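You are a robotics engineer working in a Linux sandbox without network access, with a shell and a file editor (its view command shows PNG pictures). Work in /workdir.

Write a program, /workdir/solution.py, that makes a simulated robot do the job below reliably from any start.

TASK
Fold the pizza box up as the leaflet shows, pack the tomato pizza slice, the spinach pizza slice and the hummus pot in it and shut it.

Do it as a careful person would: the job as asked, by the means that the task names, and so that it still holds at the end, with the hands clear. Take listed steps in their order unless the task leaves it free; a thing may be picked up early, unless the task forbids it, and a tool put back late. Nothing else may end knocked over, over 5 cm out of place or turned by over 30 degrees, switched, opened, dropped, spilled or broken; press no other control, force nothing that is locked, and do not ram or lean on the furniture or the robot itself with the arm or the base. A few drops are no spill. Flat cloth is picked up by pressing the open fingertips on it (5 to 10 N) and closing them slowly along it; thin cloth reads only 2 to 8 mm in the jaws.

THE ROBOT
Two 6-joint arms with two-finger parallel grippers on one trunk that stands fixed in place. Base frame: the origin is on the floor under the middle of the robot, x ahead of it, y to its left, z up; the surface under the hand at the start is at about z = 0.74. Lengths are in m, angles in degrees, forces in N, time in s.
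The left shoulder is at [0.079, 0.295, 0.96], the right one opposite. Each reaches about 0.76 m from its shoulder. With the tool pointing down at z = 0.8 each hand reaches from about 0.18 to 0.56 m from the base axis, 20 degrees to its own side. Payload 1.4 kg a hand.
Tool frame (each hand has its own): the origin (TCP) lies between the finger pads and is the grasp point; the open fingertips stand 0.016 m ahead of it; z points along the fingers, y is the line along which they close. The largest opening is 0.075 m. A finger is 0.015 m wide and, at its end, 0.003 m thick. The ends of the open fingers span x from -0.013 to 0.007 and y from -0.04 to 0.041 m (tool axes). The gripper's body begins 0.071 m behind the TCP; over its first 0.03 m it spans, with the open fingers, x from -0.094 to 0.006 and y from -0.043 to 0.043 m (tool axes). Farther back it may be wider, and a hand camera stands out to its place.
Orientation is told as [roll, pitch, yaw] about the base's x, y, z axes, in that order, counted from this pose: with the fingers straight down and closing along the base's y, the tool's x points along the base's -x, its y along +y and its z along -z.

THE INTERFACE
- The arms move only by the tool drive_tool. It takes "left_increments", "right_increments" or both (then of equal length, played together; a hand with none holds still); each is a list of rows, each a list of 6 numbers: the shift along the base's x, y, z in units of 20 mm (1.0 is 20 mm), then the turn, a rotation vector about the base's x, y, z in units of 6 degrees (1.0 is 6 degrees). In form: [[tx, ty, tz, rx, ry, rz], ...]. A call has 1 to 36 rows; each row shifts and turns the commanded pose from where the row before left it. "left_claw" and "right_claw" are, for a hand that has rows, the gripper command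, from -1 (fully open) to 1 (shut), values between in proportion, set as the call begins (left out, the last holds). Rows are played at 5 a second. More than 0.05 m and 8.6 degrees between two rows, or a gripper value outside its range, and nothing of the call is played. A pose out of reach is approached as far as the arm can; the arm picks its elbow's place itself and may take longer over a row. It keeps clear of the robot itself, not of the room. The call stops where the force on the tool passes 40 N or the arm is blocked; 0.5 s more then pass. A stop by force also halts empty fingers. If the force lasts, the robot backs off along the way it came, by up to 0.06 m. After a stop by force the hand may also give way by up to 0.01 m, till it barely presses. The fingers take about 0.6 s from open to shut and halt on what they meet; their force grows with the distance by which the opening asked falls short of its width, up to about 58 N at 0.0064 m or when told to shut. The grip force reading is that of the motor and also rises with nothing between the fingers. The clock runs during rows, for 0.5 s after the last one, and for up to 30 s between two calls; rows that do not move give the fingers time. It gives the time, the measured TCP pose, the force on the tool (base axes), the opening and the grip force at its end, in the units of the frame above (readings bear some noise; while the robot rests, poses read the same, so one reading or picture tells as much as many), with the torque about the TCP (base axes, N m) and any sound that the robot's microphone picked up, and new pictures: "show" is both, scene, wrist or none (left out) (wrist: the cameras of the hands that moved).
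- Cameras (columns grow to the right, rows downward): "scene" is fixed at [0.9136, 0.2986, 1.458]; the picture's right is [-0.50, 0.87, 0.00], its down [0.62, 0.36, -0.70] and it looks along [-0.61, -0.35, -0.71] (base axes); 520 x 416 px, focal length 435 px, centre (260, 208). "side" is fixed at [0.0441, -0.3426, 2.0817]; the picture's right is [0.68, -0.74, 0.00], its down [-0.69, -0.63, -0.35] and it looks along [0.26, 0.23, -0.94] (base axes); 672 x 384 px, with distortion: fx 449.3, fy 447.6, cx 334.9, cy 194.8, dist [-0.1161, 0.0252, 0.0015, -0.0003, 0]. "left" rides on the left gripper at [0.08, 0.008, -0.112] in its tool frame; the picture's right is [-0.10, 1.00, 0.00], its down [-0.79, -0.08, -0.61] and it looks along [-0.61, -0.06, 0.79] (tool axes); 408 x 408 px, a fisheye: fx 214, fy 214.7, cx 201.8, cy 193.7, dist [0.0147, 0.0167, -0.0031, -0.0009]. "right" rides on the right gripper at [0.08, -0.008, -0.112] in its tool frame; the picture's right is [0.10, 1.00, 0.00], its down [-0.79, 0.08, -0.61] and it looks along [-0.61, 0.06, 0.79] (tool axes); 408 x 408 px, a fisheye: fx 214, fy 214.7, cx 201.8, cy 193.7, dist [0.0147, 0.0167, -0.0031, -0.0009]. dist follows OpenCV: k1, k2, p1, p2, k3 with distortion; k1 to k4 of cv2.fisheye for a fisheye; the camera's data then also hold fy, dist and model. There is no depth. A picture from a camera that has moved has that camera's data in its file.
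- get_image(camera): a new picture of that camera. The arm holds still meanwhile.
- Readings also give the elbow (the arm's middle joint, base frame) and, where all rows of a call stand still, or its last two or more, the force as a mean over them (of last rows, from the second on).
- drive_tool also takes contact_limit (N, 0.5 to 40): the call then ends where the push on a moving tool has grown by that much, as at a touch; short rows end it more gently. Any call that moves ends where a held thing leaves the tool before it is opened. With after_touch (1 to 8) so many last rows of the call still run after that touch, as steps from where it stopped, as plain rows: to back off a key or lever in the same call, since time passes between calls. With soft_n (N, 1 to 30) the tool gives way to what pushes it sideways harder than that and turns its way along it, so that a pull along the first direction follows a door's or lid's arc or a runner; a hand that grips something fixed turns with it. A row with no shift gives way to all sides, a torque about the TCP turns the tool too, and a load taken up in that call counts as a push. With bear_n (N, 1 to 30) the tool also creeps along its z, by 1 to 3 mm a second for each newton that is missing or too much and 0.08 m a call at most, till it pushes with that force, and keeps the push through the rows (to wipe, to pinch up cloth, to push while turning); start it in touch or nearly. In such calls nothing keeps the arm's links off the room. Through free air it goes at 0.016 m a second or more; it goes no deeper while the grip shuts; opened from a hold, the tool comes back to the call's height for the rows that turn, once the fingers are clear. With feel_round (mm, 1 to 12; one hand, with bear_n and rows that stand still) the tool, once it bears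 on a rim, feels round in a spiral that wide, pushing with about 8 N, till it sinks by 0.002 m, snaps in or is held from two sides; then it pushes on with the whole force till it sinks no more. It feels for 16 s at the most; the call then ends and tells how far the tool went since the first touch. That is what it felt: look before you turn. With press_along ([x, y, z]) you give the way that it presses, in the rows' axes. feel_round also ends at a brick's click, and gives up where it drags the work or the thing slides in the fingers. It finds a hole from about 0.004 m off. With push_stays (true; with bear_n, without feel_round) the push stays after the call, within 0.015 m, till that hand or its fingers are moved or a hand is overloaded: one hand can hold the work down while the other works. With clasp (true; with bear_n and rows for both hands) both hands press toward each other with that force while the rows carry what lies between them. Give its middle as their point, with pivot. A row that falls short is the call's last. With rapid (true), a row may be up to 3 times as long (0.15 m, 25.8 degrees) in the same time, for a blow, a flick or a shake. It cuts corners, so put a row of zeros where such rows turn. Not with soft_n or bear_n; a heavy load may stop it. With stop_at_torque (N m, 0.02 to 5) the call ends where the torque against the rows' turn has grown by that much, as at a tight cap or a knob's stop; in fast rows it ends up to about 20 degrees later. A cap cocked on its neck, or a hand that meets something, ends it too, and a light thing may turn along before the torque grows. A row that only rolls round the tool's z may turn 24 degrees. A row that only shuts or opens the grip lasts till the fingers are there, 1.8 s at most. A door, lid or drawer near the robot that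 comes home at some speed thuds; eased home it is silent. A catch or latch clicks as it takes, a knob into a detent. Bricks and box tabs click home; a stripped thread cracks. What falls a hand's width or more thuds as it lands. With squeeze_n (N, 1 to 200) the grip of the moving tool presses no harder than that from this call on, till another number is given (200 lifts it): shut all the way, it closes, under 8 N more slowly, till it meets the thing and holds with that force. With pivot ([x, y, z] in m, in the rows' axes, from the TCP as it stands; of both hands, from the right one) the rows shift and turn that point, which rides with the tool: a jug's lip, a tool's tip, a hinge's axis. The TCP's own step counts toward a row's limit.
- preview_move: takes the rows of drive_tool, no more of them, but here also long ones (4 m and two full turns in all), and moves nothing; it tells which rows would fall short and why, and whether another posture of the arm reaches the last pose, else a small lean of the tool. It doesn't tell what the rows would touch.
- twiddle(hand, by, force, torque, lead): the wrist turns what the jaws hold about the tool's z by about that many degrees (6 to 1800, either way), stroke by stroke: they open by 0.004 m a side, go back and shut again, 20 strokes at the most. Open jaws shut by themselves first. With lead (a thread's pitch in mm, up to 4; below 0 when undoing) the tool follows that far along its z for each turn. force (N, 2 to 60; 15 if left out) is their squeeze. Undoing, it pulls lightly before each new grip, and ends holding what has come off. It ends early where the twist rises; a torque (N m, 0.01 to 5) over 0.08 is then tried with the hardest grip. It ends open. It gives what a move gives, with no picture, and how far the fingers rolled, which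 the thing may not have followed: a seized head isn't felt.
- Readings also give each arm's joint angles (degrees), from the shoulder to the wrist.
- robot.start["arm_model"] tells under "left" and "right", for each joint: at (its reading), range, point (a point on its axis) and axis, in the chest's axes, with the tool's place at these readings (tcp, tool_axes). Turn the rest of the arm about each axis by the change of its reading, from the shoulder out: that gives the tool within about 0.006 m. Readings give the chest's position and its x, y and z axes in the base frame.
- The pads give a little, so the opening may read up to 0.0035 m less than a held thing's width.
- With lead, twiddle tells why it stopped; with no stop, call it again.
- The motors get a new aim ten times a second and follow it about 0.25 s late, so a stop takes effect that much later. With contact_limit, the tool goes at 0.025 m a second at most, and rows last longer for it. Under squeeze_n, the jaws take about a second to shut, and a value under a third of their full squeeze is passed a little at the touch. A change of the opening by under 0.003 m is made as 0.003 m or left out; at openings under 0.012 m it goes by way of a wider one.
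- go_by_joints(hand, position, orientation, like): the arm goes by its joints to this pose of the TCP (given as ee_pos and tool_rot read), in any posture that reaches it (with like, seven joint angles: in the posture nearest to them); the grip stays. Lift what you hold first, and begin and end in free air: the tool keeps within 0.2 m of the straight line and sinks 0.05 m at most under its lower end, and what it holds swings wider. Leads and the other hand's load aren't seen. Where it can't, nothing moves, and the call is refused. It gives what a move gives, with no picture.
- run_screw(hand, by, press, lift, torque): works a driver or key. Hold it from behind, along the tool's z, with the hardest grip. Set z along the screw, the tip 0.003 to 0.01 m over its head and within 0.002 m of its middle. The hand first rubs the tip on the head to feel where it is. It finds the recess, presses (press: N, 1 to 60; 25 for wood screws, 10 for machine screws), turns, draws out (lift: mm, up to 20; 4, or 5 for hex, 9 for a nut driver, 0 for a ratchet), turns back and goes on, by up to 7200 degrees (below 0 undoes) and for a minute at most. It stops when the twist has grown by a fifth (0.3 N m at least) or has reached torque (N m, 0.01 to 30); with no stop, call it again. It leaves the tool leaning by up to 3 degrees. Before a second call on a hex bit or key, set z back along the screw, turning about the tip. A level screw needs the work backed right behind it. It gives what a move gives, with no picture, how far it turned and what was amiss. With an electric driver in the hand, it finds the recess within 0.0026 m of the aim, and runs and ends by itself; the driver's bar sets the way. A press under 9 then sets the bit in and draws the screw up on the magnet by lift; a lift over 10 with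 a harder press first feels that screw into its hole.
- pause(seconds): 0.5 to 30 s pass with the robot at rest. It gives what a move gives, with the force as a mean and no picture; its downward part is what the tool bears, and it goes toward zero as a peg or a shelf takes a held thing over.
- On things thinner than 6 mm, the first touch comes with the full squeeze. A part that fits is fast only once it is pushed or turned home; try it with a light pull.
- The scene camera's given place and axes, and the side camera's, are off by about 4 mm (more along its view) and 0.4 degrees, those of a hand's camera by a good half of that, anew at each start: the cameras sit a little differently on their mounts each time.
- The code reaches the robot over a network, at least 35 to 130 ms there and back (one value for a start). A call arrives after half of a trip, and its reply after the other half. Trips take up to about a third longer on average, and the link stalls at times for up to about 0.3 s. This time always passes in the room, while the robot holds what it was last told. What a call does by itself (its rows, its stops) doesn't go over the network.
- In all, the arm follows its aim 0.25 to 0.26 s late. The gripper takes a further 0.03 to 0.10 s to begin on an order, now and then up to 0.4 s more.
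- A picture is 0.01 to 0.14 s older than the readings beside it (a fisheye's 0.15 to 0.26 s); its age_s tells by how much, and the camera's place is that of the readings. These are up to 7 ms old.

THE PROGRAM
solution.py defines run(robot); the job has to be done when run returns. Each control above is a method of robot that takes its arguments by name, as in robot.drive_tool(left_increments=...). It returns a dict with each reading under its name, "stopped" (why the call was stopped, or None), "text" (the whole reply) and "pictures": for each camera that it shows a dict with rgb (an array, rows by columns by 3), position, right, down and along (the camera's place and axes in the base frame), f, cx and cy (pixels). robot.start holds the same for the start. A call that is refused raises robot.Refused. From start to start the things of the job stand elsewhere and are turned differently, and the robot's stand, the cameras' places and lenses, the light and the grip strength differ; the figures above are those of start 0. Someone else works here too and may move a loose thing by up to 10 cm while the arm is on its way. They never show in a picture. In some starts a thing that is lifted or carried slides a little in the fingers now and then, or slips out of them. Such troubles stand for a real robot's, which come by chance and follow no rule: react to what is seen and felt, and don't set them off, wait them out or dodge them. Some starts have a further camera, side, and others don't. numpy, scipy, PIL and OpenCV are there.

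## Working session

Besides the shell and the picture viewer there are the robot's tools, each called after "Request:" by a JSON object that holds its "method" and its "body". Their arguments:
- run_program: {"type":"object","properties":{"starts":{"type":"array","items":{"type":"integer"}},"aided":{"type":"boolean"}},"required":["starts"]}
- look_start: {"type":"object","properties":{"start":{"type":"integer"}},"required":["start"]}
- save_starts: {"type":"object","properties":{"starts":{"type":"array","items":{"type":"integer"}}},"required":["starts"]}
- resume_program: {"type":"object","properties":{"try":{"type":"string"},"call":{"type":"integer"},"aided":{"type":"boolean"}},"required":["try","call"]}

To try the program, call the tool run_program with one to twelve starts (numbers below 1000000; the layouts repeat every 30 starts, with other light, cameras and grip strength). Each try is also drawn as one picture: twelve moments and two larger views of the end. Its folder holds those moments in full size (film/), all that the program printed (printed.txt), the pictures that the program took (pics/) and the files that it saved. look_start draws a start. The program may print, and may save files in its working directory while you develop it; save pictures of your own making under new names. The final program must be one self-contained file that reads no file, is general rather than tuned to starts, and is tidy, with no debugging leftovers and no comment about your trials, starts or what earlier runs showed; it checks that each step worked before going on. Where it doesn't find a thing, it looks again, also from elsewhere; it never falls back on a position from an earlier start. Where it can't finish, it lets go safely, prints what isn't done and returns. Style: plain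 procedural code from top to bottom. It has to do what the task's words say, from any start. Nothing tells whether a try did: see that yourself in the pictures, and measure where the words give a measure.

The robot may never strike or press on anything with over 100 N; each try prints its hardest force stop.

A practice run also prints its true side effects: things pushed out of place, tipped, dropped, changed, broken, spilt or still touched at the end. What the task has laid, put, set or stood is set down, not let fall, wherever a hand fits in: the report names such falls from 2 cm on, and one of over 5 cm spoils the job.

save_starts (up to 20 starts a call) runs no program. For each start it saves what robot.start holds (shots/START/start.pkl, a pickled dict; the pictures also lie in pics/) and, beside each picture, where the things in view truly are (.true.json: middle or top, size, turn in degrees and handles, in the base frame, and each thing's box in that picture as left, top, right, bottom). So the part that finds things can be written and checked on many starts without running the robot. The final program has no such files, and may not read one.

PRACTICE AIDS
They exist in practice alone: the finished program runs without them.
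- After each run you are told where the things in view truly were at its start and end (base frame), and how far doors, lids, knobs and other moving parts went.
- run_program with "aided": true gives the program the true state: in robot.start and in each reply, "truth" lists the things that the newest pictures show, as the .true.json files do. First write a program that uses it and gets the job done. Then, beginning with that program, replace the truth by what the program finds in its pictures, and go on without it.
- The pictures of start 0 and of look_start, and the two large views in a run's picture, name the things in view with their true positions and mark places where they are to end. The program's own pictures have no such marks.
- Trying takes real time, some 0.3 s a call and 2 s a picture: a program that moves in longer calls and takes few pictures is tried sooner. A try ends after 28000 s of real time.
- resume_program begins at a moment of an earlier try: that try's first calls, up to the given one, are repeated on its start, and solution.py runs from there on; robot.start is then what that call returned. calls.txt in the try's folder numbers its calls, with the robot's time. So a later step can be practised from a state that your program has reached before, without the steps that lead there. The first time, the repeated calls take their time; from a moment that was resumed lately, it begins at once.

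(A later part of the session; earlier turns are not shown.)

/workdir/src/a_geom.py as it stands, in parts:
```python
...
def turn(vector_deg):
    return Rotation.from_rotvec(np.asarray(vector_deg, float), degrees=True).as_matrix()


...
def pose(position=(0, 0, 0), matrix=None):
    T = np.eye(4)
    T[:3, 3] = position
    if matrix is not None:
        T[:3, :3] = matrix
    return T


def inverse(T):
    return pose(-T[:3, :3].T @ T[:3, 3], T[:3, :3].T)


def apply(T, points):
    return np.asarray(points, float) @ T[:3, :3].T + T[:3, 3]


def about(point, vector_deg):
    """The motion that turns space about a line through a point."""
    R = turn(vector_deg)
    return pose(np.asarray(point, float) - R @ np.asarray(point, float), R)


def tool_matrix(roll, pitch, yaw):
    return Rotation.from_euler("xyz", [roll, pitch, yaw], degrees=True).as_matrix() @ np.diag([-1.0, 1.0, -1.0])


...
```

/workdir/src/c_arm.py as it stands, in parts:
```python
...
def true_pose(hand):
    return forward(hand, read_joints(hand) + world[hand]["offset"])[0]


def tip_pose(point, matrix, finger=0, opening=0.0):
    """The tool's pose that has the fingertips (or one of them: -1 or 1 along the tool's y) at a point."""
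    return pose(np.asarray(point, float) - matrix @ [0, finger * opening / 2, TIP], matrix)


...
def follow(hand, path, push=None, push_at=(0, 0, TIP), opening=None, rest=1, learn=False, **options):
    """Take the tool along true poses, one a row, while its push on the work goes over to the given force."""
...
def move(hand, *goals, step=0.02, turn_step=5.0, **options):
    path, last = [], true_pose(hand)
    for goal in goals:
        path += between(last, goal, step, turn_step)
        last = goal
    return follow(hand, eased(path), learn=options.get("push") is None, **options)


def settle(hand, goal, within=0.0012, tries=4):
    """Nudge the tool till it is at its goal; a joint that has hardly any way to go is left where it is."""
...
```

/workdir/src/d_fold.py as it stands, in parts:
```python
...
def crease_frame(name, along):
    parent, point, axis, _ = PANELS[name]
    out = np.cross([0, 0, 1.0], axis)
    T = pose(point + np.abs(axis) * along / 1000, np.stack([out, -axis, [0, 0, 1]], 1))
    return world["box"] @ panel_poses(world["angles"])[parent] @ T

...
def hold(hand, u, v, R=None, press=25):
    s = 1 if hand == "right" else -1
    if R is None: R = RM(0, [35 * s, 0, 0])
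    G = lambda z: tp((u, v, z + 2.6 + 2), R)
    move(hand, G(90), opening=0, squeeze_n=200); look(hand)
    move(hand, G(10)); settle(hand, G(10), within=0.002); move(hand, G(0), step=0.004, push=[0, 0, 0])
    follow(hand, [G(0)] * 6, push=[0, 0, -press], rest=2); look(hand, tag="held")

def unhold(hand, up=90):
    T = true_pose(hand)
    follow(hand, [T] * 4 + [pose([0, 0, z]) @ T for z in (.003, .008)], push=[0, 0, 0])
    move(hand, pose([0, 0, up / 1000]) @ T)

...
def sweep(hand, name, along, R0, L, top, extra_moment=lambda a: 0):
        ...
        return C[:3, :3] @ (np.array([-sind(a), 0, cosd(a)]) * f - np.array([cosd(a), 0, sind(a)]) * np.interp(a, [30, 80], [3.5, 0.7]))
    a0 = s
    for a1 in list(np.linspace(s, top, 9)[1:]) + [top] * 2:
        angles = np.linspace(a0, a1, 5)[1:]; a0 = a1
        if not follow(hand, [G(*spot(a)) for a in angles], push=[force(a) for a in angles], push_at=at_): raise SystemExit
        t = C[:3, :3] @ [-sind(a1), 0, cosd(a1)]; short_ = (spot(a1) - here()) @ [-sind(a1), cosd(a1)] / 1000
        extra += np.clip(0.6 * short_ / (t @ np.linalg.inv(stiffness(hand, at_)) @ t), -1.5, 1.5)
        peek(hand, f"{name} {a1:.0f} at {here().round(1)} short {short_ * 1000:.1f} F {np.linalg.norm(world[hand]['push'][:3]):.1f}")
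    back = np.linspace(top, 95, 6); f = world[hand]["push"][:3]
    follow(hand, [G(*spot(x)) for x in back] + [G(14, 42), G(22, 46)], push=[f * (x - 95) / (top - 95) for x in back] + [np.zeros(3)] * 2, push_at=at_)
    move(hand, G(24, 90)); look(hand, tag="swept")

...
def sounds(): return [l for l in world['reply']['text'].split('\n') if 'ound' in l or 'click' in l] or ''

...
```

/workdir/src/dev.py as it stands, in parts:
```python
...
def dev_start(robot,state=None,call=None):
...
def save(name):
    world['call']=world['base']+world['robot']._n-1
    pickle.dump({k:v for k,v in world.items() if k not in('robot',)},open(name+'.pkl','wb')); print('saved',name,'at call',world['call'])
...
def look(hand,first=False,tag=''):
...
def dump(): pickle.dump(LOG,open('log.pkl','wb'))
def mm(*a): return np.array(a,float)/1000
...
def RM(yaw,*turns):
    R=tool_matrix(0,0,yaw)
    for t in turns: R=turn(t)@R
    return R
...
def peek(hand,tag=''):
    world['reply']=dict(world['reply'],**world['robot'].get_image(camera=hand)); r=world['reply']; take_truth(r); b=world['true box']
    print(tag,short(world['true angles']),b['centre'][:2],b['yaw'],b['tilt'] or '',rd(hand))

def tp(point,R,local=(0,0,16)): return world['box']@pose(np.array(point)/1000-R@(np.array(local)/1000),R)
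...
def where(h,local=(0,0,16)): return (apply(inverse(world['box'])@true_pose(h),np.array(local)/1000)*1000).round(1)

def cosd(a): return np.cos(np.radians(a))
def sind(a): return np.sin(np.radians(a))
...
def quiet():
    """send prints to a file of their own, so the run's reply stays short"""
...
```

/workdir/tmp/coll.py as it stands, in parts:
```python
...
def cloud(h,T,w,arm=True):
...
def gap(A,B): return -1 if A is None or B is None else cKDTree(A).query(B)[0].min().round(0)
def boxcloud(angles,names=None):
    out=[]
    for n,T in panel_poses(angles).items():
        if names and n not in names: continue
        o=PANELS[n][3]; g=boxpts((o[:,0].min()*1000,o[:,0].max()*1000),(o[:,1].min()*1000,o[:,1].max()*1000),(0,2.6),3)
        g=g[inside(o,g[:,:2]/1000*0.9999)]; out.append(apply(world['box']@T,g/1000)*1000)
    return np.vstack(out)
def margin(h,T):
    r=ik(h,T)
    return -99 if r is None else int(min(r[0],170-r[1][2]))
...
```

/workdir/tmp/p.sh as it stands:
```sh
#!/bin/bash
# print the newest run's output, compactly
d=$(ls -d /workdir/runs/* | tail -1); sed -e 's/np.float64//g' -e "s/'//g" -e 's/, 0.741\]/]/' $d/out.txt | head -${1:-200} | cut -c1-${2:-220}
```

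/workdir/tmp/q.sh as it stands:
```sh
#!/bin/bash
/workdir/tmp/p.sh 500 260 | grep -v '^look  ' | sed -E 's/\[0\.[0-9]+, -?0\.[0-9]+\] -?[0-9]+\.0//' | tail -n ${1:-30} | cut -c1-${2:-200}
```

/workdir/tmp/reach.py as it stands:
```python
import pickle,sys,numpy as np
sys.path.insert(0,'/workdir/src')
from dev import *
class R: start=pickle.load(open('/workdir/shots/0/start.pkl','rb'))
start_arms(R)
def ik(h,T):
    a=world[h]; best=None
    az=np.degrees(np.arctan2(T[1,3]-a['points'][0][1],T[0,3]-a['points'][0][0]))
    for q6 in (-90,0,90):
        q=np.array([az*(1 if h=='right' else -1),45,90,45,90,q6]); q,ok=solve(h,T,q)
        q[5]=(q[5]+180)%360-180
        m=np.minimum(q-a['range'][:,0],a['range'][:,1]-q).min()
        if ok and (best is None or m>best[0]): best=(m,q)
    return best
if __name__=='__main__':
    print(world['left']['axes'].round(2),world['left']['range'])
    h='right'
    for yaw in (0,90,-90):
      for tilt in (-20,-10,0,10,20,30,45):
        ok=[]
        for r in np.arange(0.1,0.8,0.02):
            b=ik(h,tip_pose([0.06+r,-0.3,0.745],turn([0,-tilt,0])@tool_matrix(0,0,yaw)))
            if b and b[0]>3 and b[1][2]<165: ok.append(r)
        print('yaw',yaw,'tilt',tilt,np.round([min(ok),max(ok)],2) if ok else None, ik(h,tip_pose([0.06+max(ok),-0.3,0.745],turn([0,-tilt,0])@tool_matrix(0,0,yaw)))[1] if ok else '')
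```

Request:
{"method": "resume_program", "body": {"try": "043_start28", "call": 430, "aided": true}}

```text
start 28: the program ran to its end; ended at 612 s after 13 calls; force stops 0; side effects: pz box is still touched; picture: runs/044_start28/film.png
truly, at the start (base frame, m): pizza box middle [0.387, -0.124, 0.741], turned -176.0 degrees; tomato pizza slice middle [0.326, 0.181, 0.748], turned -153.0 degrees; pizza box inside top [0.387, -0.126, 0.743], turned -176.0 degrees; spinach pizza slice middle [0.573, 0.091, 0.748], turned 11.0 degrees; hummus pot middle [0.711, 0.115, 0.75], turned -168.0 degrees; pizza box right side middle [0.271, -0.133, 0.741], turned to 0.0 degrees (shut 90.0, open 0.0); burner body middle [0.463, 0.58, 0.788], turned -90.0 degrees; pizza box right front ear middle [0.263, -0.026, 0.741], turned to -0.0 degrees (shut 90.0, open 0.0); small flame crown middle [0.298, 0.412, 0.75], turned -90.0 degrees; pizza box front wall middle [0.379, -0.018, 0.741], turned to -0.0 degrees (shut 90.0, open 0.0); pizza box wall top middle [0.377, 0.01, 0.741], turned to -0.0 degrees (shut 90.0, open 0.0); pizza box right back ear middle [0.28, -0.238, 0.741], turned to 0.0 degrees (shut 90.0, open 0.0); pizza box back wall middle [0.395, -0.23, 0.741], turned to -0.0 degrees (shut 90.0, open 0.0); pizza box inner wall middle [0.375, 0.037, 0.741], turned to 0.0 degrees (shut 90.0, open 0.0); enamel ring middle [0.408, 0.377, 0.747], turned -90.0 degrees; small enamel disc middle [0.298, 0.34, 0.747], turned -90.0 degrees
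truly, at the end (base frame, m): pizza box middle [0.393, -0.132, 0.741], turned -172.0 degrees; tomato pizza slice middle [0.326, 0.181, 0.748], turned -153.0 degrees; pizza box inside top [0.393, -0.134, 0.743], turned -172.0 degrees; spinach pizza slice middle [0.573, 0.091, 0.748], turned 11.0 degrees; hummus pot middle [0.711, 0.115, 0.75], turned -168.0 degrees; pizza box wall top middle [0.382, -0.054, 0.791], turned to 77.7 degrees (shut 90.0, open 0.0); pizza box right back ear middle [0.341, -0.222, 0.766], turned to 82.5 degrees (shut 90.0, open 0.0); pizza box back wall middle [0.408, -0.237, 0.741], turned to 0.1 degrees (shut 90.0, open 0.0); pizza box inner wall middle [0.383, -0.058, 0.768], turned to 101.3 degrees (shut 90.0, open 0.0); pizza box front wall middle [0.382, -0.051, 0.766], turned to 89.6 degrees (shut 90.0, open 0.0); pizza box right side middle [0.303, -0.145, 0.766], turned to 90.4 degrees (shut 90.0, open 0.0); pizza box left back ear middle [0.469, -0.205, 0.767], turned to 81.8 degrees (shut 90.0, open 0.0); pizza box right front ear middle [0.321, -0.063, 0.766], turned to 89.6 degrees (shut 90.0, open 0.0); pizza box left side middle [0.484, -0.12, 0.766], turned to 88.6 degrees (shut 90.0, open 0.0); pizza box lid middle [0.422, -0.337, 0.742], turned to -0.1 degrees (shut 90.0, open 0.0); pizza box right lid wing middle [0.318, -0.355, 0.745], turned to 11.7 degrees (shut 90.0, open 0.0)
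truly, parts that move: pizza box right side turns from 90 (shut) to 0 (open) degrees: 0 at the start, 0 to 90.5 on the way, 90.4 at the end; pizza box right front ear turns from 90 (shut) to 0 (open) degrees: -0 at the start, -0 to 94.6 on the way, 89.6 at the end; pizza box front wall turns from 90 (shut) to 0 (open) degrees: -0 at the start, -0 to 90.7 on the way, 89.6 at the end; pizza box wall top turns from 90 (shut) to 0 (open) degrees: -0 at the start, -0 to 98 on the way, 77.7 at the end; pizza box right back ear turns from 90 (shut) to 0 (open) degrees: 0 at the start, 0 to 82.5 on the way, 82.5 at the end; pizza box back wall turns from 90 (shut) to 0 (open) degrees: -0 at the start, -0 to 0.2 on the way, 0.1 at the end; pizza box inner wall turns from 90 (shut) to 0 (open) degrees: 0 at the start, 0 to 107.2 on the way, 101.3 at the end; pizza box left back ear turns from 90 (shut) to 0 (open) degrees: 81.8 at the start, 81.8 to 81.8 on the way, 81.8 at the end
```

```bash
cd /workdir; tmp/q.sh 36 200
```

```text
closed 20 [-2.9 74.  18.8]  {ns: 90, nfe: 90, front: 89, top: 95, nbe: 82, inner: 65, fs: 90, fbe: 82, ffe: 90, fw: 13, nw: 12, flap: 16}   w 22.0 g 16.7 F [3.7, -4.6, 0.3]

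closed 28 [-3.8 74.2 18.8]  {top: 87, inner: 75}   w 20.3 g 23.5 F [0.1, 0.6, -0.7]

closed 36 [-3.9 79.2 19. ]  {front: 90, top: 73, inner: 107, fs: 89}   w 9.3 g 28.4 F [-0.9, 0.3, -1.2]
pressed [-3.7 80.  17.2]  {}   w 9.0 g 17.9 F [1.8, -1.5, 8.0]
opened [-4.2 80.6 16.2]  {top: 77, inner: 102}   w 35.1 g 0.0 F [-1.5, 2.7, 0.1]
look rolled left 37 / 60 corr [0. 0. 0.] tips [[-3.1, 65.0, 97.7], [-3.1, 100.1, 98.0]] {}  0 F [-0.7, 0.4, -2.4] g 0.0
saved rolled at call 443
```

```bash
cd /workdir; cat > solution.py <<'E'
import sys; sys.path.insert(0,'/workdir/src')
from d_fold import *
print=quiet()
def run(robot):
    dev_start(robot,'/workdir/runs/044_start28/rolled.pkl')
    hand='left'; u=-5
    def st(tag): print([l for l in world['reply']['text'].split('\n') if not l.startswith(('left','right','chest','t:'))]); peek(hand, f"{tag} {where(hand)} {sounds()}")
    G=lambda z: tp((u,77.5,z),RM(0))
    move(hand,G(66),opening=0,squeeze_n=200); settle(hand,G(58)); st('above')
    move(hand,G(53),step=0.003,push=[0,0,0])
    for f in (5,10,15,20,25):
        follow(hand,[G(52)]*5,push=[0,0,-f]); st(f'press {f}')
    T = true_pose(hand)
    follow(hand, [T] * 4); st('eased')
    move(hand, pose([0, 0, 0.06]) @ T); look(hand, tag="rolled")
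    print([ (t['name'],t) for t in world['reply']['truth'] if 'top' in t['name'] or 'inner' in t['name'] or 'tab' in t['name']])
    save('rolled')
    dump()
E
```

```text
(no output)
```

Request:
{"method": "resume_program", "body": {"try": "044_start28", "call": 443, "aided": true}}

```text
start 28: the program ran to its end; ended at 635 s after 21 calls; force stops 0; side effects: pz box is still touched; picture: runs/045_start28/film.png
truly, at the start (base frame, m): pizza box middle [0.387, -0.124, 0.741], turned -176.0 degrees; tomato pizza slice middle [0.326, 0.181, 0.748], turned -153.0 degrees; pizza box inside top [0.387, -0.126, 0.743], turned -176.0 degrees; spinach pizza slice middle [0.573, 0.091, 0.748], turned 11.0 degrees; hummus pot middle [0.711, 0.115, 0.75], turned -168.0 degrees; pizza box right side middle [0.271, -0.133, 0.741], turned to 0.0 degrees (shut 90.0, open 0.0); burner body middle [0.463, 0.58, 0.788], turned -90.0 degrees; pizza box right front ear middle [0.263, -0.026, 0.741], turned to -0.0 degrees (shut 90.0, open 0.0); small flame crown middle [0.298, 0.412, 0.75], turned -90.0 degrees; pizza box front wall middle [0.379, -0.018, 0.741], turned to -0.0 degrees (shut 90.0, open 0.0); pizza box wall top middle [0.377, 0.01, 0.741], turned to -0.0 degrees (shut 90.0, open 0.0); pizza box right back ear middle [0.28, -0.238, 0.741], turned to 0.0 degrees (shut 90.0, open 0.0); pizza box back wall middle [0.395, -0.23, 0.741], turned to -0.0 degrees (shut 90.0, open 0.0); pizza box inner wall middle [0.375, 0.037, 0.741], turned to 0.0 degrees (shut 90.0, open 0.0); enamel ring middle [0.408, 0.377, 0.747], turned -90.0 degrees; small enamel disc middle [0.298, 0.34, 0.747], turned -90.0 degrees
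truly, at the end (base frame, m): pizza box middle [0.393, -0.132, 0.741], turned -172.0 degrees; tomato pizza slice middle [0.326, 0.181, 0.748], turned -153.0 degrees; pizza box inside top [0.393, -0.134, 0.743], turned -172.0 degrees; spinach pizza slice middle [0.573, 0.091, 0.748], turned 11.0 degrees; hummus pot middle [0.711, 0.115, 0.75], turned -168.0 degrees; pizza box right back ear middle [0.341, -0.222, 0.766], turned to 82.4 degrees (shut 90.0, open 0.0); pizza box back wall middle [0.408, -0.237, 0.741], turned to 0.1 degrees (shut 90.0, open 0.0); pizza box wall top middle [0.382, -0.054, 0.79], turned to 94.4 degrees (shut 90.0, open 0.0); pizza box right side middle [0.303, -0.145, 0.766], turned to 90.4 degrees (shut 90.0, open 0.0); pizza box left back ear middle [0.468, -0.205, 0.766], turned to 81.8 degrees (shut 90.0, open 0.0); pizza box front wall middle [0.382, -0.051, 0.766], turned to 89.5 degrees (shut 90.0, open 0.0); pizza box inner wall middle [0.383, -0.058, 0.766], turned to 84.8 degrees (shut 90.0, open 0.0); pizza box right front ear middle [0.321, -0.063, 0.766], turned to 89.6 degrees (shut 90.0, open 0.0); pizza box left side middle [0.484, -0.12, 0.766], turned to 89.8 degrees (shut 90.0, open 0.0); pizza box lid middle [0.422, -0.337, 0.742], turned to -0.1 degrees (shut 90.0, open 0.0); pizza box right lid wing middle [0.318, -0.355, 0.745], turned to 11.7 degrees (shut 90.0, open 0.0)
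truly, parts that move: pizza box right side turns from 90 (shut) to 0 (open) degrees: 0 at the start, 0 to 90.5 on the way, 90.4 at the end; pizza box right front ear turns from 90 (shut) to 0 (open) degrees: -0 at the start, -0 to 89.6 on the way, 89.6 at the end; pizza box front wall turns from 90 (shut) to 0 (open) degrees: -0 at the start, -0 to 90 on the way, 89.5 at the end; pizza box wall top turns from 90 (shut) to 0 (open) degrees: -0 at the start, -0 to 96.3 on the way, 94.4 at the end; pizza box right back ear turns from 90 (shut) to 0 (open) degrees: 0 at the start, 0 to 82.5 on the way, 82.4 at the end; pizza box back wall turns from 90 (shut) to 0 (open) degrees: -0 at the start, -0 to 0.1 on the way, 0.1 at the end; pizza box inner wall turns from 90 (shut) to 0 (open) degrees: 0 at the start, 0 to 107.2 on the way, 84.8 at the end; pizza box left back ear turns from 90 (shut) to 0 (open) degrees: 81.8 at the start, 81.8 to 81.8 on the way, 81.8 at the end
```

```bash
cd /workdir; cat runs/045_start28/out.txt | cut -c1-900; grep -n -i "click\|sound\|heard" runs/04[45]_start28/calls.txt | head
```

```text
[]
above [-3.8 76.8 59.8]  {'ns': 90, 'nfe': 90, 'front': 90, 'top': 78, 'nbe': 82, 'inner': 101, 'fs': 89, 'fbe': 82, 'ffe': 90, 'fw': 13, 'nw': 12, 'flap': 16} [0.393, -0.132] -172.0  w 0.0 g 43.0 F [-1.0, 0.8, 1.4]
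['heard: click, click']
press 5 [-3.4 77.3 54.8] ['heard: click, click'] {'top': 80, 'inner': 98} [0.393, -0.132] -172.0  w 0.0 g 43.1 F [3.8, -2.9, 7.2]
[]
press 10 [-3.4 77.7 53.7]  {} [0.393, -0.132] -172.0  w 0.0 g 43.0 F [-2.1, 2.5, 9.9]
[]
press 15 [-2.6 78.3 52.5]  {'top': 84, 'inner': 95} [0.393, -0.132] -172.0  w 0.0 g 42.5 F [-0.2, 1.3, 14.7]
[]
press 20 [-3.5 77.9 51. ]  {'top': 90, 'inner': 90} [0.393, -0.132] -172.0  w 0.0 g 43.0 F [-4.7, 2.7, 17.9]
[]
press 25 [-3.9 79.  48.2]  {'top': 94, 'inner': 85, 'fs': 90} [0.393, -0.132] -172.0  w 0.0 g 43.7 F [2.9, -2.4, 24.9]
[]
eased [-3.2 77.1 54.1]  {} [0.393, -0.132] -172.0  w 0.0 g 43.2 F [-2.1, 3.1, 0.9]
look rolled left 24 / 50 corr [0. 0. 0.] tips [[-3.5, 81.1, 106.0], [-3.5, 81.1, 106.0]] {} [0.393, -0.132, 0.741] -172.0 0 F [-9.7, 9.1, -1.1] g 42.8
[('pizza box wall top', {'name': 'pizza box wall top', 'centre': [0.382, -0.054, 0.79], 'moves': 'turns', 'axis': [0.99, 0.14, 0.0], 'pivot': [0.382, -0.051, 0.79], 'now': 94.4, 'shut_open': [90.0, 0.0]}), ('pizza box inner wall', {'name': 'pizza box inner wall', 'centre': [0.383, -0.058, 0.766], 'handles': [[0.383, -0.059, 0.75]], 'moves': 'turns', 'axis': [0.99, 0.14, 0.0], 'pivot': [0.383, -0.058, 0.79], 'now': 84.8, 'shut_open': [90.0, 0.0]})]
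saved rolled at call 464
```

```bash
cd /workdir; cat >> src/d_fold.py <<'E'

def stroke(hand, name, along, yaw, L, top, most=36, press=15, squeeze=14):
    R0 = tool_matrix(0, 0, yaw); a0 = world["angles"][name]
    p = min(70 - L * cosd(a0), 44)
    def frame():
        C = crease_frame(name, along); R = world["box"][:3, :3] @ R0
        return C, R, -np.sign(R[:, 1] @ C[:3, 0])
    C, R, inner = frame()
    def G(z, w=75, lean=0): return tip_pose(apply(C, mm(-p, 0, z + 1.3 + 3 * sind(lean))), turn(-(lean - 2) * C[:3, 1]) @ R, inner, w / 1000)
    def st(tag): peek(hand, f"{tag} pin {(apply(inverse(C) @ true_pose(hand), [0, inner * world['reply'][hand + '_opening'] / 2, TIP]) * 1000).round(1)}")
    def go(ws, leans, f=press):
        return follow(hand, [G(0, w, l) for w, l in zip(ws, leans)], push=[0, 0, -f], push_at=(0, inner * ws[-1] / 2000, TIP), opening=ws[-1] / 1000, squeeze_n=squeeze)
    move(hand, G(80), G(45), opening=WIDEST, squeeze_n=200); look(hand); C, R, inner = frame()
    move(hand, G(8), step=0.01); settle(hand, G(8), within=0.002); move(hand, G(0), step=0.003, push=[0, 0, 0])
    follow(hand, [G(0)] * 4, push=[0, 0, -press], push_at=(0, inner * 0.0375, TIP)); st("pinned")
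    h = L * sind(a0) - 1.3; w_now, l_now = 75, 0
    for a in list(np.arange(a0 + 8, top - 5, 11)) + [top]:
        x, z = p + L * cosd(a), L * sind(a) - 1.3
        lean = np.degrees(np.arctan2(z, x) - np.arcsin(min(1, h / np.hypot(x, z)))) if a < 105 else most
        lean = max(l_now, min(lean, most))
        w = x * cosd(lean) + z * sind(lean) + 1 if a < 90 + lean else p * sind(a) / sind(180 - a + lean)
        go(np.linspace(w_now, w, 4)[1:], np.linspace(l_now, lean, 4)[1:]); w_now, l_now = world["reply"][hand + "_opening"] * 1000, lean
        st(f"a {a:.0f} lean {lean:.0f} w {w:.1f}")
    for w, lean in ((40, most), (62, most * 0.6)):
        follow(hand, [G(0, a, b) for a, b in zip(np.linspace(w_now, w, 5)[1:], np.linspace(l_now, lean, 5)[1:])], push=[0, 0, -press * 0.6], opening=w / 1000, squeeze_n=200); w_now, l_now = w, lean
    follow(hand, [G(z, 62, l_now) for z in (0, 0, 2, 5, 10)]); st("opened")
    move(hand, G(45, 62, 10), G(80, 62, 0)); look(hand, tag="stroked")
E
cat > solution.py <<'E'
import sys; sys.path.insert(0,'/workdir/src')
from d_fold import *
print=quiet()
def run(robot):
    dev_start(robot,'/workdir/runs/045_start28/rolled.pkl')
    move('left',tp((-20,200,170),RM(0)))
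    unhold('right',110)
    move('right',tp((60,-200,110),RM(90))); save('free')
    stroke('right','far wing',-220,90,40.6,150)
    save('wing1')
    dump()
E
```

```text
(no output)
```

Request:
{"method": "resume_program", "body": {"try": "045_start28", "call": 464, "aided": true}}

```text
start 28: the program ran to its end; ended at 687 s after 42 calls; force stops 0; side effects: none; picture: runs/046_start28/film.png
truly, at the start (base frame, m): pizza box middle [0.387, -0.124, 0.741], turned -176.0 degrees; tomato pizza slice middle [0.326, 0.181, 0.748], turned -153.0 degrees; pizza box inside top [0.387, -0.126, 0.743], turned -176.0 degrees; spinach pizza slice middle [0.573, 0.091, 0.748], turned 11.0 degrees; hummus pot middle [0.711, 0.115, 0.75], turned -168.0 degrees; pizza box right side middle [0.271, -0.133, 0.741], turned to 0.0 degrees (shut 90.0, open 0.0); burner body middle [0.463, 0.58, 0.788], turned -90.0 degrees; pizza box right front ear middle [0.263, -0.026, 0.741], turned to -0.0 degrees (shut 90.0, open 0.0); small flame crown middle [0.298, 0.412, 0.75], turned -90.0 degrees; pizza box front wall middle [0.379, -0.018, 0.741], turned to -0.0 degrees (shut 90.0, open 0.0); pizza box wall top middle [0.377, 0.01, 0.741], turned to -0.0 degrees (shut 90.0, open 0.0); pizza box right back ear middle [0.28, -0.238, 0.741], turned to 0.0 degrees (shut 90.0, open 0.0); pizza box back wall middle [0.395, -0.23, 0.741], turned to -0.0 degrees (shut 90.0, open 0.0); pizza box inner wall middle [0.375, 0.037, 0.741], turned to 0.0 degrees (shut 90.0, open 0.0); enamel ring middle [0.408, 0.377, 0.747], turned -90.0 degrees; small enamel disc middle [0.298, 0.34, 0.747], turned -90.0 degrees
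truly, at the end (base frame, m): pizza box middle [0.39, -0.131, 0.742], turned -172.0 degrees; tomato pizza slice middle [0.326, 0.181, 0.748], turned -153.0 degrees; pizza box inside top [0.391, -0.132, 0.743], turned -172.0 degrees; spinach pizza slice middle [0.573, 0.091, 0.748], turned 11.0 degrees; hummus pot middle [0.711, 0.115, 0.75], turned -168.0 degrees; pizza box left lid wing middle [0.523, -0.325, 0.747], turned to 17.2 degrees (shut 90.0, open 0.0); pizza box lid middle [0.419, -0.336, 0.741], turned to 0.0 degrees (shut 90.0, open 0.0); pizza box lid flap middle [0.432, -0.431, 0.747], turned to 16.1 degrees (shut 90.0, open 0.0); pizza box left back ear middle [0.466, -0.203, 0.766], turned to 81.7 degrees (shut 90.0, open 0.0); pizza box back wall middle [0.405, -0.236, 0.742], turned to -0.0 degrees (shut 90.0, open 0.0); pizza box wall top middle [0.38, -0.053, 0.79], turned to 94.3 degrees (shut 90.0, open 0.0); pizza box front wall middle [0.379, -0.05, 0.766], turned to 89.4 degrees (shut 90.0, open 0.0); pizza box inner wall middle [0.38, -0.057, 0.766], turned to 84.8 degrees (shut 90.0, open 0.0); pizza box right lid wing middle [0.315, -0.354, 0.745], turned to 11.7 degrees (shut 90.0, open 0.0); pizza box right back ear middle [0.338, -0.221, 0.766], turned to 82.4 degrees (shut 90.0, open 0.0); pizza box left side middle [0.481, -0.118, 0.766], turned to 89.7 degrees (shut 90.0, open 0.0)
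truly, parts that move: pizza box right side turns from 90 (shut) to 0 (open) degrees: 0 at the start, 0 to 90.4 on the way, 90.4 at the end; pizza box right front ear turns from 90 (shut) to 0 (open) degrees: -0 at the start, -0 to 89.6 on the way, 89.6 at the end; pizza box front wall turns from 90 (shut) to 0 (open) degrees: -0 at the start, -0 to 90 on the way, 89.4 at the end; pizza box wall top turns from 90 (shut) to 0 (open) degrees: -0 at the start, -0 to 94.4 on the way, 94.3 at the end; pizza box right back ear turns from 90 (shut) to 0 (open) degrees: 0 at the start, 0 to 82.5 on the way, 82.4 at the end; pizza box back wall turns from 90 (shut) to 0 (open) degrees: -0 at the start, -0.2 to 0.1 on the way, -0 at the end; pizza box inner wall turns from 90 (shut) to 0 (open) degrees: 0 at the start, 0 to 101.3 on the way, 84.8 at the end; pizza box left back ear turns from 90 (shut) to 0 (open) degrees: 81.8 at the start, 81.7 to 81.8 on the way, 81.7 at the end
```

```bash
cd /workdir; tmp/q.sh 36 200
```

```text
saved free at call 468
pinned pin [-33.4   2.6   0.5] {}   w 74.5 g 0.1 F [-2.0, -0.6, 15.1]
a 21 lean 5 w 70.2 pin [-33.1   1.1  -0.1] {fw: 22}   w 71.9 g 1.6 F [5.8, 1.0, 13.3]
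a 32 lean 11 w 68.5 pin [-32.5   1.7  -0.3] {fw: 31}   w 69.0 g 0.4 F [5.8, 1.8, 11.6]
a 43 lean 17 w 66.2 pin [-31.7   2.   -0.2] {fw: 36}   w 66.1 g 0.1 F [5.9, 0.8, 10.5]
a 54 lean 23 w 63.3 pin [-32.1   3.   -0.6] {fw: 17}   w 62.6 g 0.0 F [5.0, 1.5, 10.0]
a 65 lean 29 w 59.8 pin [-33.    3.2  -0.9] {}   w 58.9 g 0.0 F [4.3, 0.3, 8.0]
a 76 lean 35 w 55.8 pin [-33.6   3.5  -1. ] {}   w 55.4 g 0.1 F [4.7, 1.3, 8.2]
a 87 lean 36 w 50.4 pin [-33.4   3.6  -1.1] {}   w 51.6 g 0.0 F [4.0, 0.5, 8.9]
a 98 lean 36 w 43.9 pin [-33.7   3.9  -0.8] {}   w 44.1 g 0.1 F [4.8, 1.2, 8.5]
a 109 lean 36 w 36.7 pin [-34.4   4.4  -0.9] {}   w 36.8 g 0.1 F [4.6, 1.6, 8.9]
a 120 lean 36 w 29.0 pin [-34.6   4.7  -1. ] {}   w 29.6 g 0.0 F [4.5, 1.2, 8.0]
a 131 lean 36 w 23.0 pin [-34.9   4.8  -0.9] {}   w 22.3 g 0.0 F [3.5, 1.7, 8.5]
a 142 lean 36 w 19.5 pin [-35.9   5.   -1.9] {}   w 18.6 g 0.1 F [0.9, 1.8, 13.6]
a 150 lean 36 w 16.7 pin [-34.1   4.7  -0.9] {}   w 14.8 g 0.0 F [0.5, 1.6, 10.3]
opened pin [-27.9   2.1  11.6] {}   w 62.6 g 0.2 F [0.4, 0.3, -3.9]
look stroked right 131 / 171 corr [ 0.4 -1.8 -0.3] tips [[123.4, -223.4, 79.9], [60.8, -223.4, 81.5]] {} [0.39, -0.131, 0.742] -172.0 0 F [-9.8, -1.3, 0.4] g 0.0
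saved wing1 at call 506
```

```bash
cd /workdir; python3 - <<'E'
s=open('src/d_fold.py').read()
s=s.replace("def go(ws, leans, f=press):","def go(ws, leans, less, f=press):").replace("opening=ws[-1] / 1000, squeeze_n=squeeze)","opening=(ws[-1] - less) / 1000, squeeze_n=squeeze)")
s=s.replace("np.linspace(l_now, lean, 4)[1:]); w_now","np.linspace(l_now, lean, 4)[1:], np.interp(a, [100, 140], [5, 0])); w_now").replace("press=15, squeeze=14","press=18, squeeze=11")
open('src/d_fold.py','w').write(s)
E
cat > solution.py <<'E'
import sys; sys.path.insert(0,'/workdir/src')
from d_fold import *
print=quiet()
def run(robot):
    dev_start(robot,'/workdir/runs/046_start28/free.pkl')
    stroke('right','far wing',-220,90,40.6,150)
    save('wing1')
    dump()
E
```

```text
(no output)
```

Request:
{"method": "resume_program", "body": {"try": "046_start28", "call": 468, "aided": true}}

```text
start 28: the program ran to its end; ended at 692 s after 38 calls; force stops 0; side effects: none; picture: runs/047_start28/film.png
truly, at the start (base frame, m): pizza box middle [0.387, -0.124, 0.741], turned -176.0 degrees; tomato pizza slice middle [0.326, 0.181, 0.748], turned -153.0 degrees; pizza box inside top [0.387, -0.126, 0.743], turned -176.0 degrees; spinach pizza slice middle [0.573, 0.091, 0.748], turned 11.0 degrees; hummus pot middle [0.711, 0.115, 0.75], turned -168.0 degrees; pizza box right side middle [0.271, -0.133, 0.741], turned to 0.0 degrees (shut 90.0, open 0.0); burner body middle [0.463, 0.58, 0.788], turned -90.0 degrees; pizza box right front ear middle [0.263, -0.026, 0.741], turned to -0.0 degrees (shut 90.0, open 0.0); small flame crown middle [0.298, 0.412, 0.75], turned -90.0 degrees; pizza box front wall middle [0.379, -0.018, 0.741], turned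 to -0.0 degrees (shut 90.0, open 0.0); pizza box wall top middle [0.377, 0.01, 0.741], turned to -0.0 degrees (shut 90.0, open 0.0); pizza box right back ear middle [0.28, -0.238, 0.741], turned to 0.0 degrees (shut 90.0, open 0.0); pizza box back wall middle [0.395, -0.23, 0.741], turned to -0.0 degrees (shut 90.0, open 0.0); pizza box inner wall middle [0.375, 0.037, 0.741], turned to 0.0 degrees (shut 90.0, open 0.0); enamel ring middle [0.408, 0.377, 0.747], turned -90.0 degrees; small enamel disc middle [0.298, 0.34, 0.747], turned -90.0 degrees
truly, at the end (base frame, m): pizza box middle [0.386, -0.129, 0.742], turned -174.0 degrees; tomato pizza slice middle [0.326, 0.181, 0.748], turned -153.0 degrees; pizza box inside top [0.386, -0.131, 0.743], turned -174.0 degrees; spinach pizza slice middle [0.573, 0.091, 0.748], turned 11.0 degrees; hummus pot middle [0.711, 0.115, 0.75], turned -168.0 degrees; pizza box left lid wing middle [0.511, -0.328, 0.748], turned to 19.9 degrees (shut 90.0, open 0.0); pizza box lid middle [0.407, -0.335, 0.741], turned to 0.0 degrees (shut 90.0, open 0.0); pizza box lid flap middle [0.417, -0.431, 0.747], turned to 16.1 degrees (shut 90.0, open 0.0); pizza box left back ear middle [0.458, -0.204, 0.766], turned to 81.7 degrees (shut 90.0, open 0.0); pizza box wall top middle [0.378, -0.051, 0.79], turned to 94.3 degrees (shut 90.0, open 0.0); pizza box back wall middle [0.397, -0.235, 0.742], turned to -0.0 degrees (shut 90.0, open 0.0); pizza box front wall middle [0.377, -0.048, 0.766], turned to 89.4 degrees (shut 90.0, open 0.0); pizza box inner wall middle [0.378, -0.055, 0.766], turned to 84.8 degrees (shut 90.0, open 0.0); pizza box right lid wing middle [0.302, -0.349, 0.745], turned to 11.7 degrees (shut 90.0, open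 0.0); pizza box right back ear middle [0.33, -0.217, 0.766], turned to 82.3 degrees (shut 90.0, open 0.0); pizza box left side middle [0.477, -0.12, 0.766], turned to 89.7 degrees (shut 90.0, open 0.0)
truly, parts that move: pizza box right side turns from 90 (shut) to 0 (open) degrees: 0 at the start, 0 to 90.4 on the way, 90.4 at the end; pizza box right front ear turns from 90 (shut) to 0 (open) degrees: -0 at the start, -0 to 89.6 on the way, 89.6 at the end; pizza box front wall turns from 90 (shut) to 0 (open) degrees: -0 at the start, -0 to 89.5 on the way, 89.4 at the end; pizza box wall top turns from 90 (shut) to 0 (open) degrees: -0 at the start, -0 to 94.4 on the way, 94.3 at the end; pizza box right back ear turns from 90 (shut) to 0 (open) degrees: 0 at the start, 0 to 82.4 on the way, 82.3 at the end; pizza box back wall turns from 90 (shut) to 0 (open) degrees: -0 at the start, -0.2 to 0.1 on the way, -0 at the end; pizza box inner wall turns from 90 (shut) to 0 (open) degrees: 0 at the start, 0 to 84.8 on the way, 84.8 at the end; pizza box left back ear turns from 90 (shut) to 0 (open) degrees: 81.8 at the start, 81.7 to 81.8 on the way, 81.7 at the end
```

```bash
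cd /workdir; tmp/q.sh 36 200
```

```text
pinned pin [-32.5   2.3  -0.2] {}   w 75.1 g 0.1 F [-6.2, -1.2, 18.9]
a 21 lean 5 w 70.2 pin [-28.2   0.7  -0.3] {fw: 23}   w 66.1 g 6.0 F [5.0, 0.2, 14.6]
a 32 lean 11 w 68.5 pin [-28.1   0.7  -0.3] {fw: 33}   w 63.5 g 3.0 F [5.4, 0.9, 13.8]
a 43 lean 17 w 66.2 pin [-28.6   1.   -0.4] {fw: 41}   w 60.6 g 1.1 F [6.1, 1.0, 12.6]
a 54 lean 23 w 63.3 pin [-28.8   2.2  -1. ] {fw: 45}   w 57.7 g 0.1 F [5.3, 0.2, 10.9]
a 65 lean 29 w 59.8 pin [-28.9   3.6  -1.3] {fw: 20}   w 55.1 g 0.0 F [6.3, 1.1, 9.0]
stopped: stopped in row 5 (right hand): the arm was blocked (hand on something outside); the commanded pose is now the measured one []
a 76 lean 35 w 55.8 pin [-26.4   3.2   1.8] {}   w 52.2 g 0.0 F [0.0, 0.0, 2.0]
stopped: stopped in row 5 (right hand): the arm was blocked (hand on something outside); the commanded pose is now the measured one []
a 87 lean 36 w 50.4 pin [-27.2   3.2   1.9] {}   w 46.1 g 0.2 F [0.2, 0.2, 1.7]
stopped: stopped in row 5 (right hand): the arm was blocked (hand on something outside); the commanded pose is now the measured one []
a 98 lean 36 w 43.9 pin [-30.2   4.    1.8] {}   w 40.0 g 0.2 F [0.5, -0.3, 2.7]
stopped: stopped in row 6 (right hand): the arm was blocked (hand on something outside); the commanded pose is now the measured one []
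a 109 lean 36 w 36.7 pin [-30.7   3.7   1.8] {}   w 33.9 g 0.1 F [0.3, -0.1, 1.6]
a 120 lean 36 w 29.0 pin [-36.9   5.6  -2.8] {}   w 27.0 g 0.0 F [0.2, 2.7, 17.4]
stopped: stopped in row 5 (right hand): the arm was blocked (hand on something outside); the commanded pose is now the measured one []
a 131 lean 36 w 23.0 pin [-30.5   4.    1.6] {}   w 24.1 g 0.0 F [0.8, -0.4, 1.5]
stopped: stopped in row 5 (right hand): the arm was blocked (hand on something outside); the commanded pose is now the measured one []
a 142 lean 36 w 19.5 pin [-30.9   4.5   1.9] {}   w 20.9 g 0.1 F [-0.4, 0.3, 2.5]
a 150 lean 36 w 16.7 pin [-34.3   5.   -1.4] {}   w 17.1 g 0.2 F [-3.7, 2.1, 17.0]
opened pin [-34.3   2.5  10.7] {}   w 62.6 g 0.1 F [1.7, 1.3, -3.7]
look stroked right 137 / 173 corr [ 1.  -1.3  0.1] tips [[127.8, -220.4, 76.4], [65.3, -221.9, 79.9]] {} [0.386, -0.129, 0.742] -174.0 0 F [-10.1, -1.8, 0.2] g 0.0
saved wing1 at call 506
```

```bash
cd /workdir; python3 - <<'E'
s=open('src/d_fold.py').read()
s=s[:s.index('def stroke(')]
s+='''def drag(hand, shift, spin=0):
    G = lambda z: tp((0, 78, z), RM(0))
    move(hand, G(90), opening=0.04, squeeze_n=200); look(hand)
    move(hand, G(30), step=0.01); settle(hand, G(30), within=0.002)
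    follow(hand, [G(30)] * 5, opening=0, squeeze_n=40); peek(hand, f"pinched {where(hand)}")
    T = true_pose(hand); M = pose(world["box"][:3, :3] @ mm(*shift, 0)) @ about(world["box"][:3, 3], [0, 0, spin])
    move(hand, M @ T, step=0.008); settle(hand, M @ T, within=0.002); world["box"] = M @ world["box"]; peek(hand, f"dragged {where(hand)}")
    follow(hand, [M @ T] * 3, opening=0.04, squeeze_n=200); move(hand, G(100)); look(hand, tag="dragged")
'''
open('src/d_fold.py','w').write(s)
E
cat > solution.py <<'E'
import sys; sys.path.insert(0,'/workdir/src')
from d_fold import *
print=quiet()
def run(robot):
    dev_start(robot,'/workdir/runs/046_start28/free.pkl')
    move('right',tp((60,-220,130),RM(90)))
    drag('left',(0,95)); save('dragged')
    move('left',tp((0,-50,130),RM(0,[-35,0,0])))
    hold('left',0,-58,RM(0,[-30,0,0]),press=22)
    sweep('right','far wing',-200,RM(90,[12,0,0]),40.6,160); save('wing1')
    move('right',tp((-60,-220,100),RM(90,[12,0,0])))
    sweep('right','near wing',-200,RM(90,[12,0,0]),40.6,160); save('wing2')
    dump()
E
cd tmp; sed -n 1,60p coll.py
```

```text
import sys; sys.path.insert(0,'/workdir/tmp')
from reach import *
from scipy.spatial import cKDTree
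def boxpts(x,y,z,n=6):
    g=np.stack(np.meshgrid(*[np.linspace(a,b,max(2,int(abs(b-a)/n)+1)) for a,b in (x,y,z)]),-1).reshape(-1,3); return g
def cyl(a,b,r,n=8):
    a,b=np.array(a,float),np.array(b,float); d=unit(b-a); e=unit(np.cross(d,[.3,.5,.8])); f=np.cross(d,e)
    return np.array([a+(b-a)*t+rr*(e*np.cos(p)+f*np.sin(p)) for t in np.linspace(0,1,int(np.linalg.norm(b-a)/n)+2) for rr in ((r,r/2) if t in(0,1) else (r,)) for p in np.linspace(0,6.28,int(r*6.28/n)+3)])
Z=[16,-4,-33,-55,-70]; XM=[-8,-20,-45,-94,-94]; TH=[3,8,20,28,28]
FIN=np.array([(x,t*(1 if x>-30 else .55),z) for z in np.arange(16,-71,-4.) for x in np.linspace(6.5,np.interp(-z,-np.array(Z),XM),10) for t in (0,np.interp(-z,-np.array(Z),TH))])
BODY=np.vstack([boxpts((-94,6),(-43,43),(-71,-101),8),cyl((-44,0,-101),(-44,0,-200),31),cyl((-14,0,-125),(80,0,-112),5),boxpts((68,92),(-20,20),(-100,-124),8)])
def handpts(w): return np.vstack([FIN+[0,w/2,0],(FIN+[0,w/2,0])*[1,-1,1],BODY])
def cloud(h,T,w,arm=True):
    P=apply(T,handpts(w)/1000)*1000
    if not arm: return P
    r=ik(h,T)
    if r is None: return None
    a=world[h]; M=np.eye(4); pts=[]; ax=[]
    for p,x,ang in zip(a['points'],a['axes'],r[1]-a['at']):
        pts.append(apply(M,p)*1000); ax.append(M[:3,:3]@x); M=M@about(p,x*ang)
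    c=apply(T,mm(-44,0,-166))*1000; d=unit(pts[4]-c)
    return np.vstack([P,cyl(c+d*25,c+d*78,33),cyl(pts[3]-ax[3]*40,pts[3]+ax[3]*40,38),cyl(pts[3],c+d*50,33),cyl(pts[2],pts[3],33,12),cyl(pts[1],pts[2],35,15)])
def gap(A,B): return -1 if A is None or B is None else cKDTree(A).query(B)[0].min().round(0)
def boxcloud(angles,names=None):
    out=[]
    for n,T in panel_poses(angles).items():
        if names and n not in names: continue
        o=PANELS[n][3]; g=boxpts((o[:,0].min()*1000,o[:,0].max()*1000),(o[:,1].min()*1000,o[:,1].max()*1000),(0,2.6),3)
        g=g[inside(o,g[:,:2]/1000*0.9999)]; out.append(apply(world['box']@T,g/1000)*1000)
    return np.vstack(out)
def margin(h,T):
    r=ik(h,T)
    return -99 if r is None else int(min(r[0],170-r[1][2]))
if __name__=='__main__':
    world['box']=pose([0.388,-0.124,0.74],turn([0,0,5]))
    for ln,L,v in (('used',RM(-15,[-33,-10,0]),45),('y0l35',RM(0,[-35,0,0]),50),('y0l40',RM(0,[-40,0,0]),50),('y-20',RM(-20,[-40,-10,0]),50),('y-90',RM(-90,[-35,0,0]),50),('y-90',RM(-90,[-45,0,0]),50)):
        A=cloud('left',tp((0,v,4),L),0)
        for lean,vp in ((15,-25),(25,-35),(35,-35)):
            R=RM(90,[lean,0,0])
            print(ln,margin('left',tp((0,v,4),L)),lean,vp,[[gap(A,cloud('right',tp((s*u,vp,z),R,(7,-s*37.5,16)),75)) for u,z in((146,80),(146,4),(91,35),(55,12),(100,80))] for s in (1,-1)],[margin('right',tp((u,vp,4),R)) for u in(110,-110)])
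```

```bash
cd /workdir/tmp; cat > wingchk.py <<'E'
from coll import *
ang={'near side':90,'far side':90,'front':90,'top':90,'inner':90,'near front ear':90,'far front ear':90,'near back ear':82,'far back ear':82}
for bx,by,psi in ((0.38,-0.037,8),(0.40,-0.13,5),(0.42,-0.05,0)):
    world['box']=pose([bx,by,0.74],turn([0,0,psi])); W=boxcloud(ang,[k for k in ang])
    print(bx,by,psi)
    for v,lean,out in ((-50,20,0),(-50,25,10),(-110,25,10),(-145,25,10),(-145,30,15),(-145,35,20)):
        L=RM(0,[0,-out,0],[-lean,0,0]); T=tp((0,v,4),L); A=cloud('left',T,0)
        print(' ',v,lean,out,'margin',margin('left',T),'box',gap(A,W),end=' ')
        for pl,vp in ((12,-200),(20,-230)):
            R=RM(90,[pl,0,0])
            print('|',[int(min(gap(A,cloud('right',tp((s*u,vp,z),R,(7,-s*37.5,16)),75)) for u,z in((137,4),(87,35),(52,12)))) for s in (1,-1)],end=' ')
        print()
E
python3 wingchk.py
```

```text
0.38 -0.037 8
  -50 20 0 margin 55 box 13.0 | [56, 56] | [99, 100] 
  -50 25 10 margin 63 box 27.0 | [63, 66] | [108, 110] 
  -110 25 10 margin 59 box 9.0 | [6, 7] | [49, 50] 
  -145 25 10 margin 53 box 24.0 | [0, 1] | [17, 17] 
  -145 30 15 margin 55 box 17.0 | [1, 3] | [25, 26] 
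  -145 35 20 margin 52 box 8.0 | [2, 4] | [32, 30] 
0.4 -0.13 5
  -50 20 0 margin -99 box -1 | [-1, -1] | [-1, -1] 
  -50 25 10 margin 51 box 27.0 | [63, 66] | [108, 110] 
  -110 25 10 margin -99 box -1 | [-1, -1] | [-1, -1] 
  -145 25 10 margin -99 box -1 | [-1, -1] | [-1, -1] 
  -145 30 15 margin -99 box -1 | [-1, -1] | [-1, -1] 
  -145 35 20 margin 38 box 8.0 | [2, 4] | [32, 30] 
0.42 -0.05 0
  -50 20 0 margin 40 box 13.0 | [56, 56] | [99, 100] 
  -50 25 10 margin 61 box 27.0 | [63, 66] | [108, 110] 
  -110 25 10 margin 51 box 9.0 | [6, 7] | [49, 50] 
  -145 25 10 margin 34 box 24.0 | [0, 1] | [17, 17] 
  -145 30 15 margin 51 box 17.0 | [1, 3] | [25, 26] 
  -145 35 20 margin 56 box 8.0 | [2, 4] | [32, 30] 
```

```bash
cd /workdir; cat > solution.py <<'E'
import sys; sys.path.insert(0,'/workdir/src')
from d_fold import *
print=quiet()
def run(robot):
    dev_start(robot,'/workdir/runs/046_start28/free.pkl')
    move('right',tp((60,-220,130),RM(90)))
    drag('left',(0,95)); save('dragged')
    L=RM(0,[0,-8,0],[-22,0,0])
    move('left',tp((0,-30,130),L))
    hold('left',0,-58,L,press=23)
    sweep('right','far wing',-195,RM(90,[12,0,0]),40.6,160); save('wing1')
    move('right',tp((-60,-220,100),RM(90,[12,0,0])))
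    sweep('right','near wing',-195,RM(90,[12,0,0]),40.6,160); save('wing2')
    move('right',tp((0,-290,100),RM(0)))
    sweep('right','flap',0,RM(0),40.3,98); save('flap')
    dump()
E
python3 - <<'E'
s=open('/workdir/src/d_fold.py').read()
s=s.replace("back = np.linspace(top, 95, 6); f","back = np.linspace(top, min(95, top - 8), 6); f").replace("push=[f * (x - 95) / (top - 95) for x in back]","push=[f * k for k in np.linspace(1, 0, 6)]")
open('/workdir/src/d_fold.py','w').write(s)
E
```

```text
(no output)
```

Request:
{"method": "resume_program", "body": {"try": "046_start28", "call": 468, "aided": true}}

```text
start 28: the program ran to its end; ended at 797 s after 117 calls; force stops 0; side effects: pz box is still touched; picture: runs/048_start28/film.png
truly, at the start (base frame, m): pizza box middle [0.387, -0.124, 0.741], turned -176.0 degrees; tomato pizza slice middle [0.326, 0.181, 0.748], turned -153.0 degrees; pizza box inside top [0.387, -0.126, 0.743], turned -176.0 degrees; spinach pizza slice middle [0.573, 0.091, 0.748], turned 11.0 degrees; hummus pot middle [0.711, 0.115, 0.75], turned -168.0 degrees; pizza box right side middle [0.271, -0.133, 0.741], turned to 0.0 degrees (shut 90.0, open 0.0); burner body middle [0.463, 0.58, 0.788], turned -90.0 degrees; pizza box right front ear middle [0.263, -0.026, 0.741], turned to -0.0 degrees (shut 90.0, open 0.0); small flame crown middle [0.298, 0.412, 0.75], turned -90.0 degrees; pizza box front wall middle [0.379, -0.018, 0.741], turned to -0.0 degrees (shut 90.0, open 0.0); pizza box wall top middle [0.377, 0.01, 0.741], turned to -0.0 degrees (shut 90.0, open 0.0); pizza box right back ear middle [0.28, -0.238, 0.741], turned to 0.0 degrees (shut 90.0, open 0.0); pizza box back wall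 middle [0.395, -0.23, 0.741], turned to -0.0 degrees (shut 90.0, open 0.0); pizza box inner wall middle [0.375, 0.037, 0.741], turned to 0.0 degrees (shut 90.0, open 0.0); enamel ring middle [0.408, 0.377, 0.747], turned -90.0 degrees; small enamel disc middle [0.298, 0.34, 0.747], turned -90.0 degrees
truly, at the end (base frame, m): pizza box middle [0.382, -0.044, 0.741], turned -170.0 degrees; tomato pizza slice middle [0.326, 0.181, 0.748], turned -153.0 degrees; pizza box inside top [0.382, -0.045, 0.743], turned -170.0 degrees; spinach pizza slice middle [0.573, 0.091, 0.748], turned 11.0 degrees; hummus pot middle [0.711, 0.115, 0.75], turned -168.0 degrees; pizza box back wall middle [0.401, -0.148, 0.742], turned to 0.3 degrees (shut 90.0, open 0.0); pizza box left back ear middle [0.46, -0.113, 0.766], turned to 81.5 degrees (shut 90.0, open 0.0); pizza box right back ear middle [0.333, -0.136, 0.766], turned to 82.2 degrees (shut 90.0, open 0.0); pizza box lid flap middle [0.434, -0.333, 0.759], turned to 61.0 degrees (shut 90.0, open 0.0); pizza box left side middle [0.472, -0.027, 0.766], turned to 89.6 degrees (shut 90.0, open 0.0); pizza box right side middle [0.292, -0.06, 0.766], turned to 90.3 degrees (shut 90.0, open 0.0); pizza box lid middle [0.419, -0.248, 0.742], turned to -0.3 degrees (shut 90.0, open 0.0); pizza box inner wall middle [0.368, 0.03, 0.766], turned to 86.7 degrees (shut 90.0, open 0.0); pizza box front wall middle [0.367, 0.037, 0.766], turned to 89.4 degrees (shut 90.0, open 0.0); pizza box wall top middle [0.368, 0.033, 0.79], turned to 92.4 degrees (shut 90.0, open 0.0); pizza box right lid wing middle [0.323, -0.268, 0.757], turned to 55.2 degrees (shut 90.0, open 0.0)
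truly, parts that move: pizza box right side turns from 90 (shut) to 0 (open) degrees: 0 at the start, 0 to 90.4 on the way, 90.3 at the end; pizza box right front ear turns from 90 (shut) to 0 (open) degrees: -0 at the start, -0 to 89.6 on the way, 89.6 at the end; pizza box front wall turns from 90 (shut) to 0 (open) degrees: -0 at the start, -0 to 89.5 on the way, 89.4 at the end; pizza box wall top turns from 90 (shut) to 0 (open) degrees: -0 at the start, -0 to 94.4 on the way, 92.4 at the end; pizza box right back ear turns from 90 (shut) to 0 (open) degrees: 0 at the start, 0 to 82.4 on the way, 82.2 at the end; pizza box back wall turns from 90 (shut) to 0 (open) degrees: -0 at the start, -0.1 to 5.3 on the way, 0.3 at the end; pizza box inner wall turns from 90 (shut) to 0 (open) degrees: 0 at the start, 0 to 86.7 on the way, 86.7 at the end; pizza box left back ear turns from 90 (shut) to 0 (open) degrees: 81.8 at the start, 81.5 to 81.8 on the way, 81.5 at the end
```

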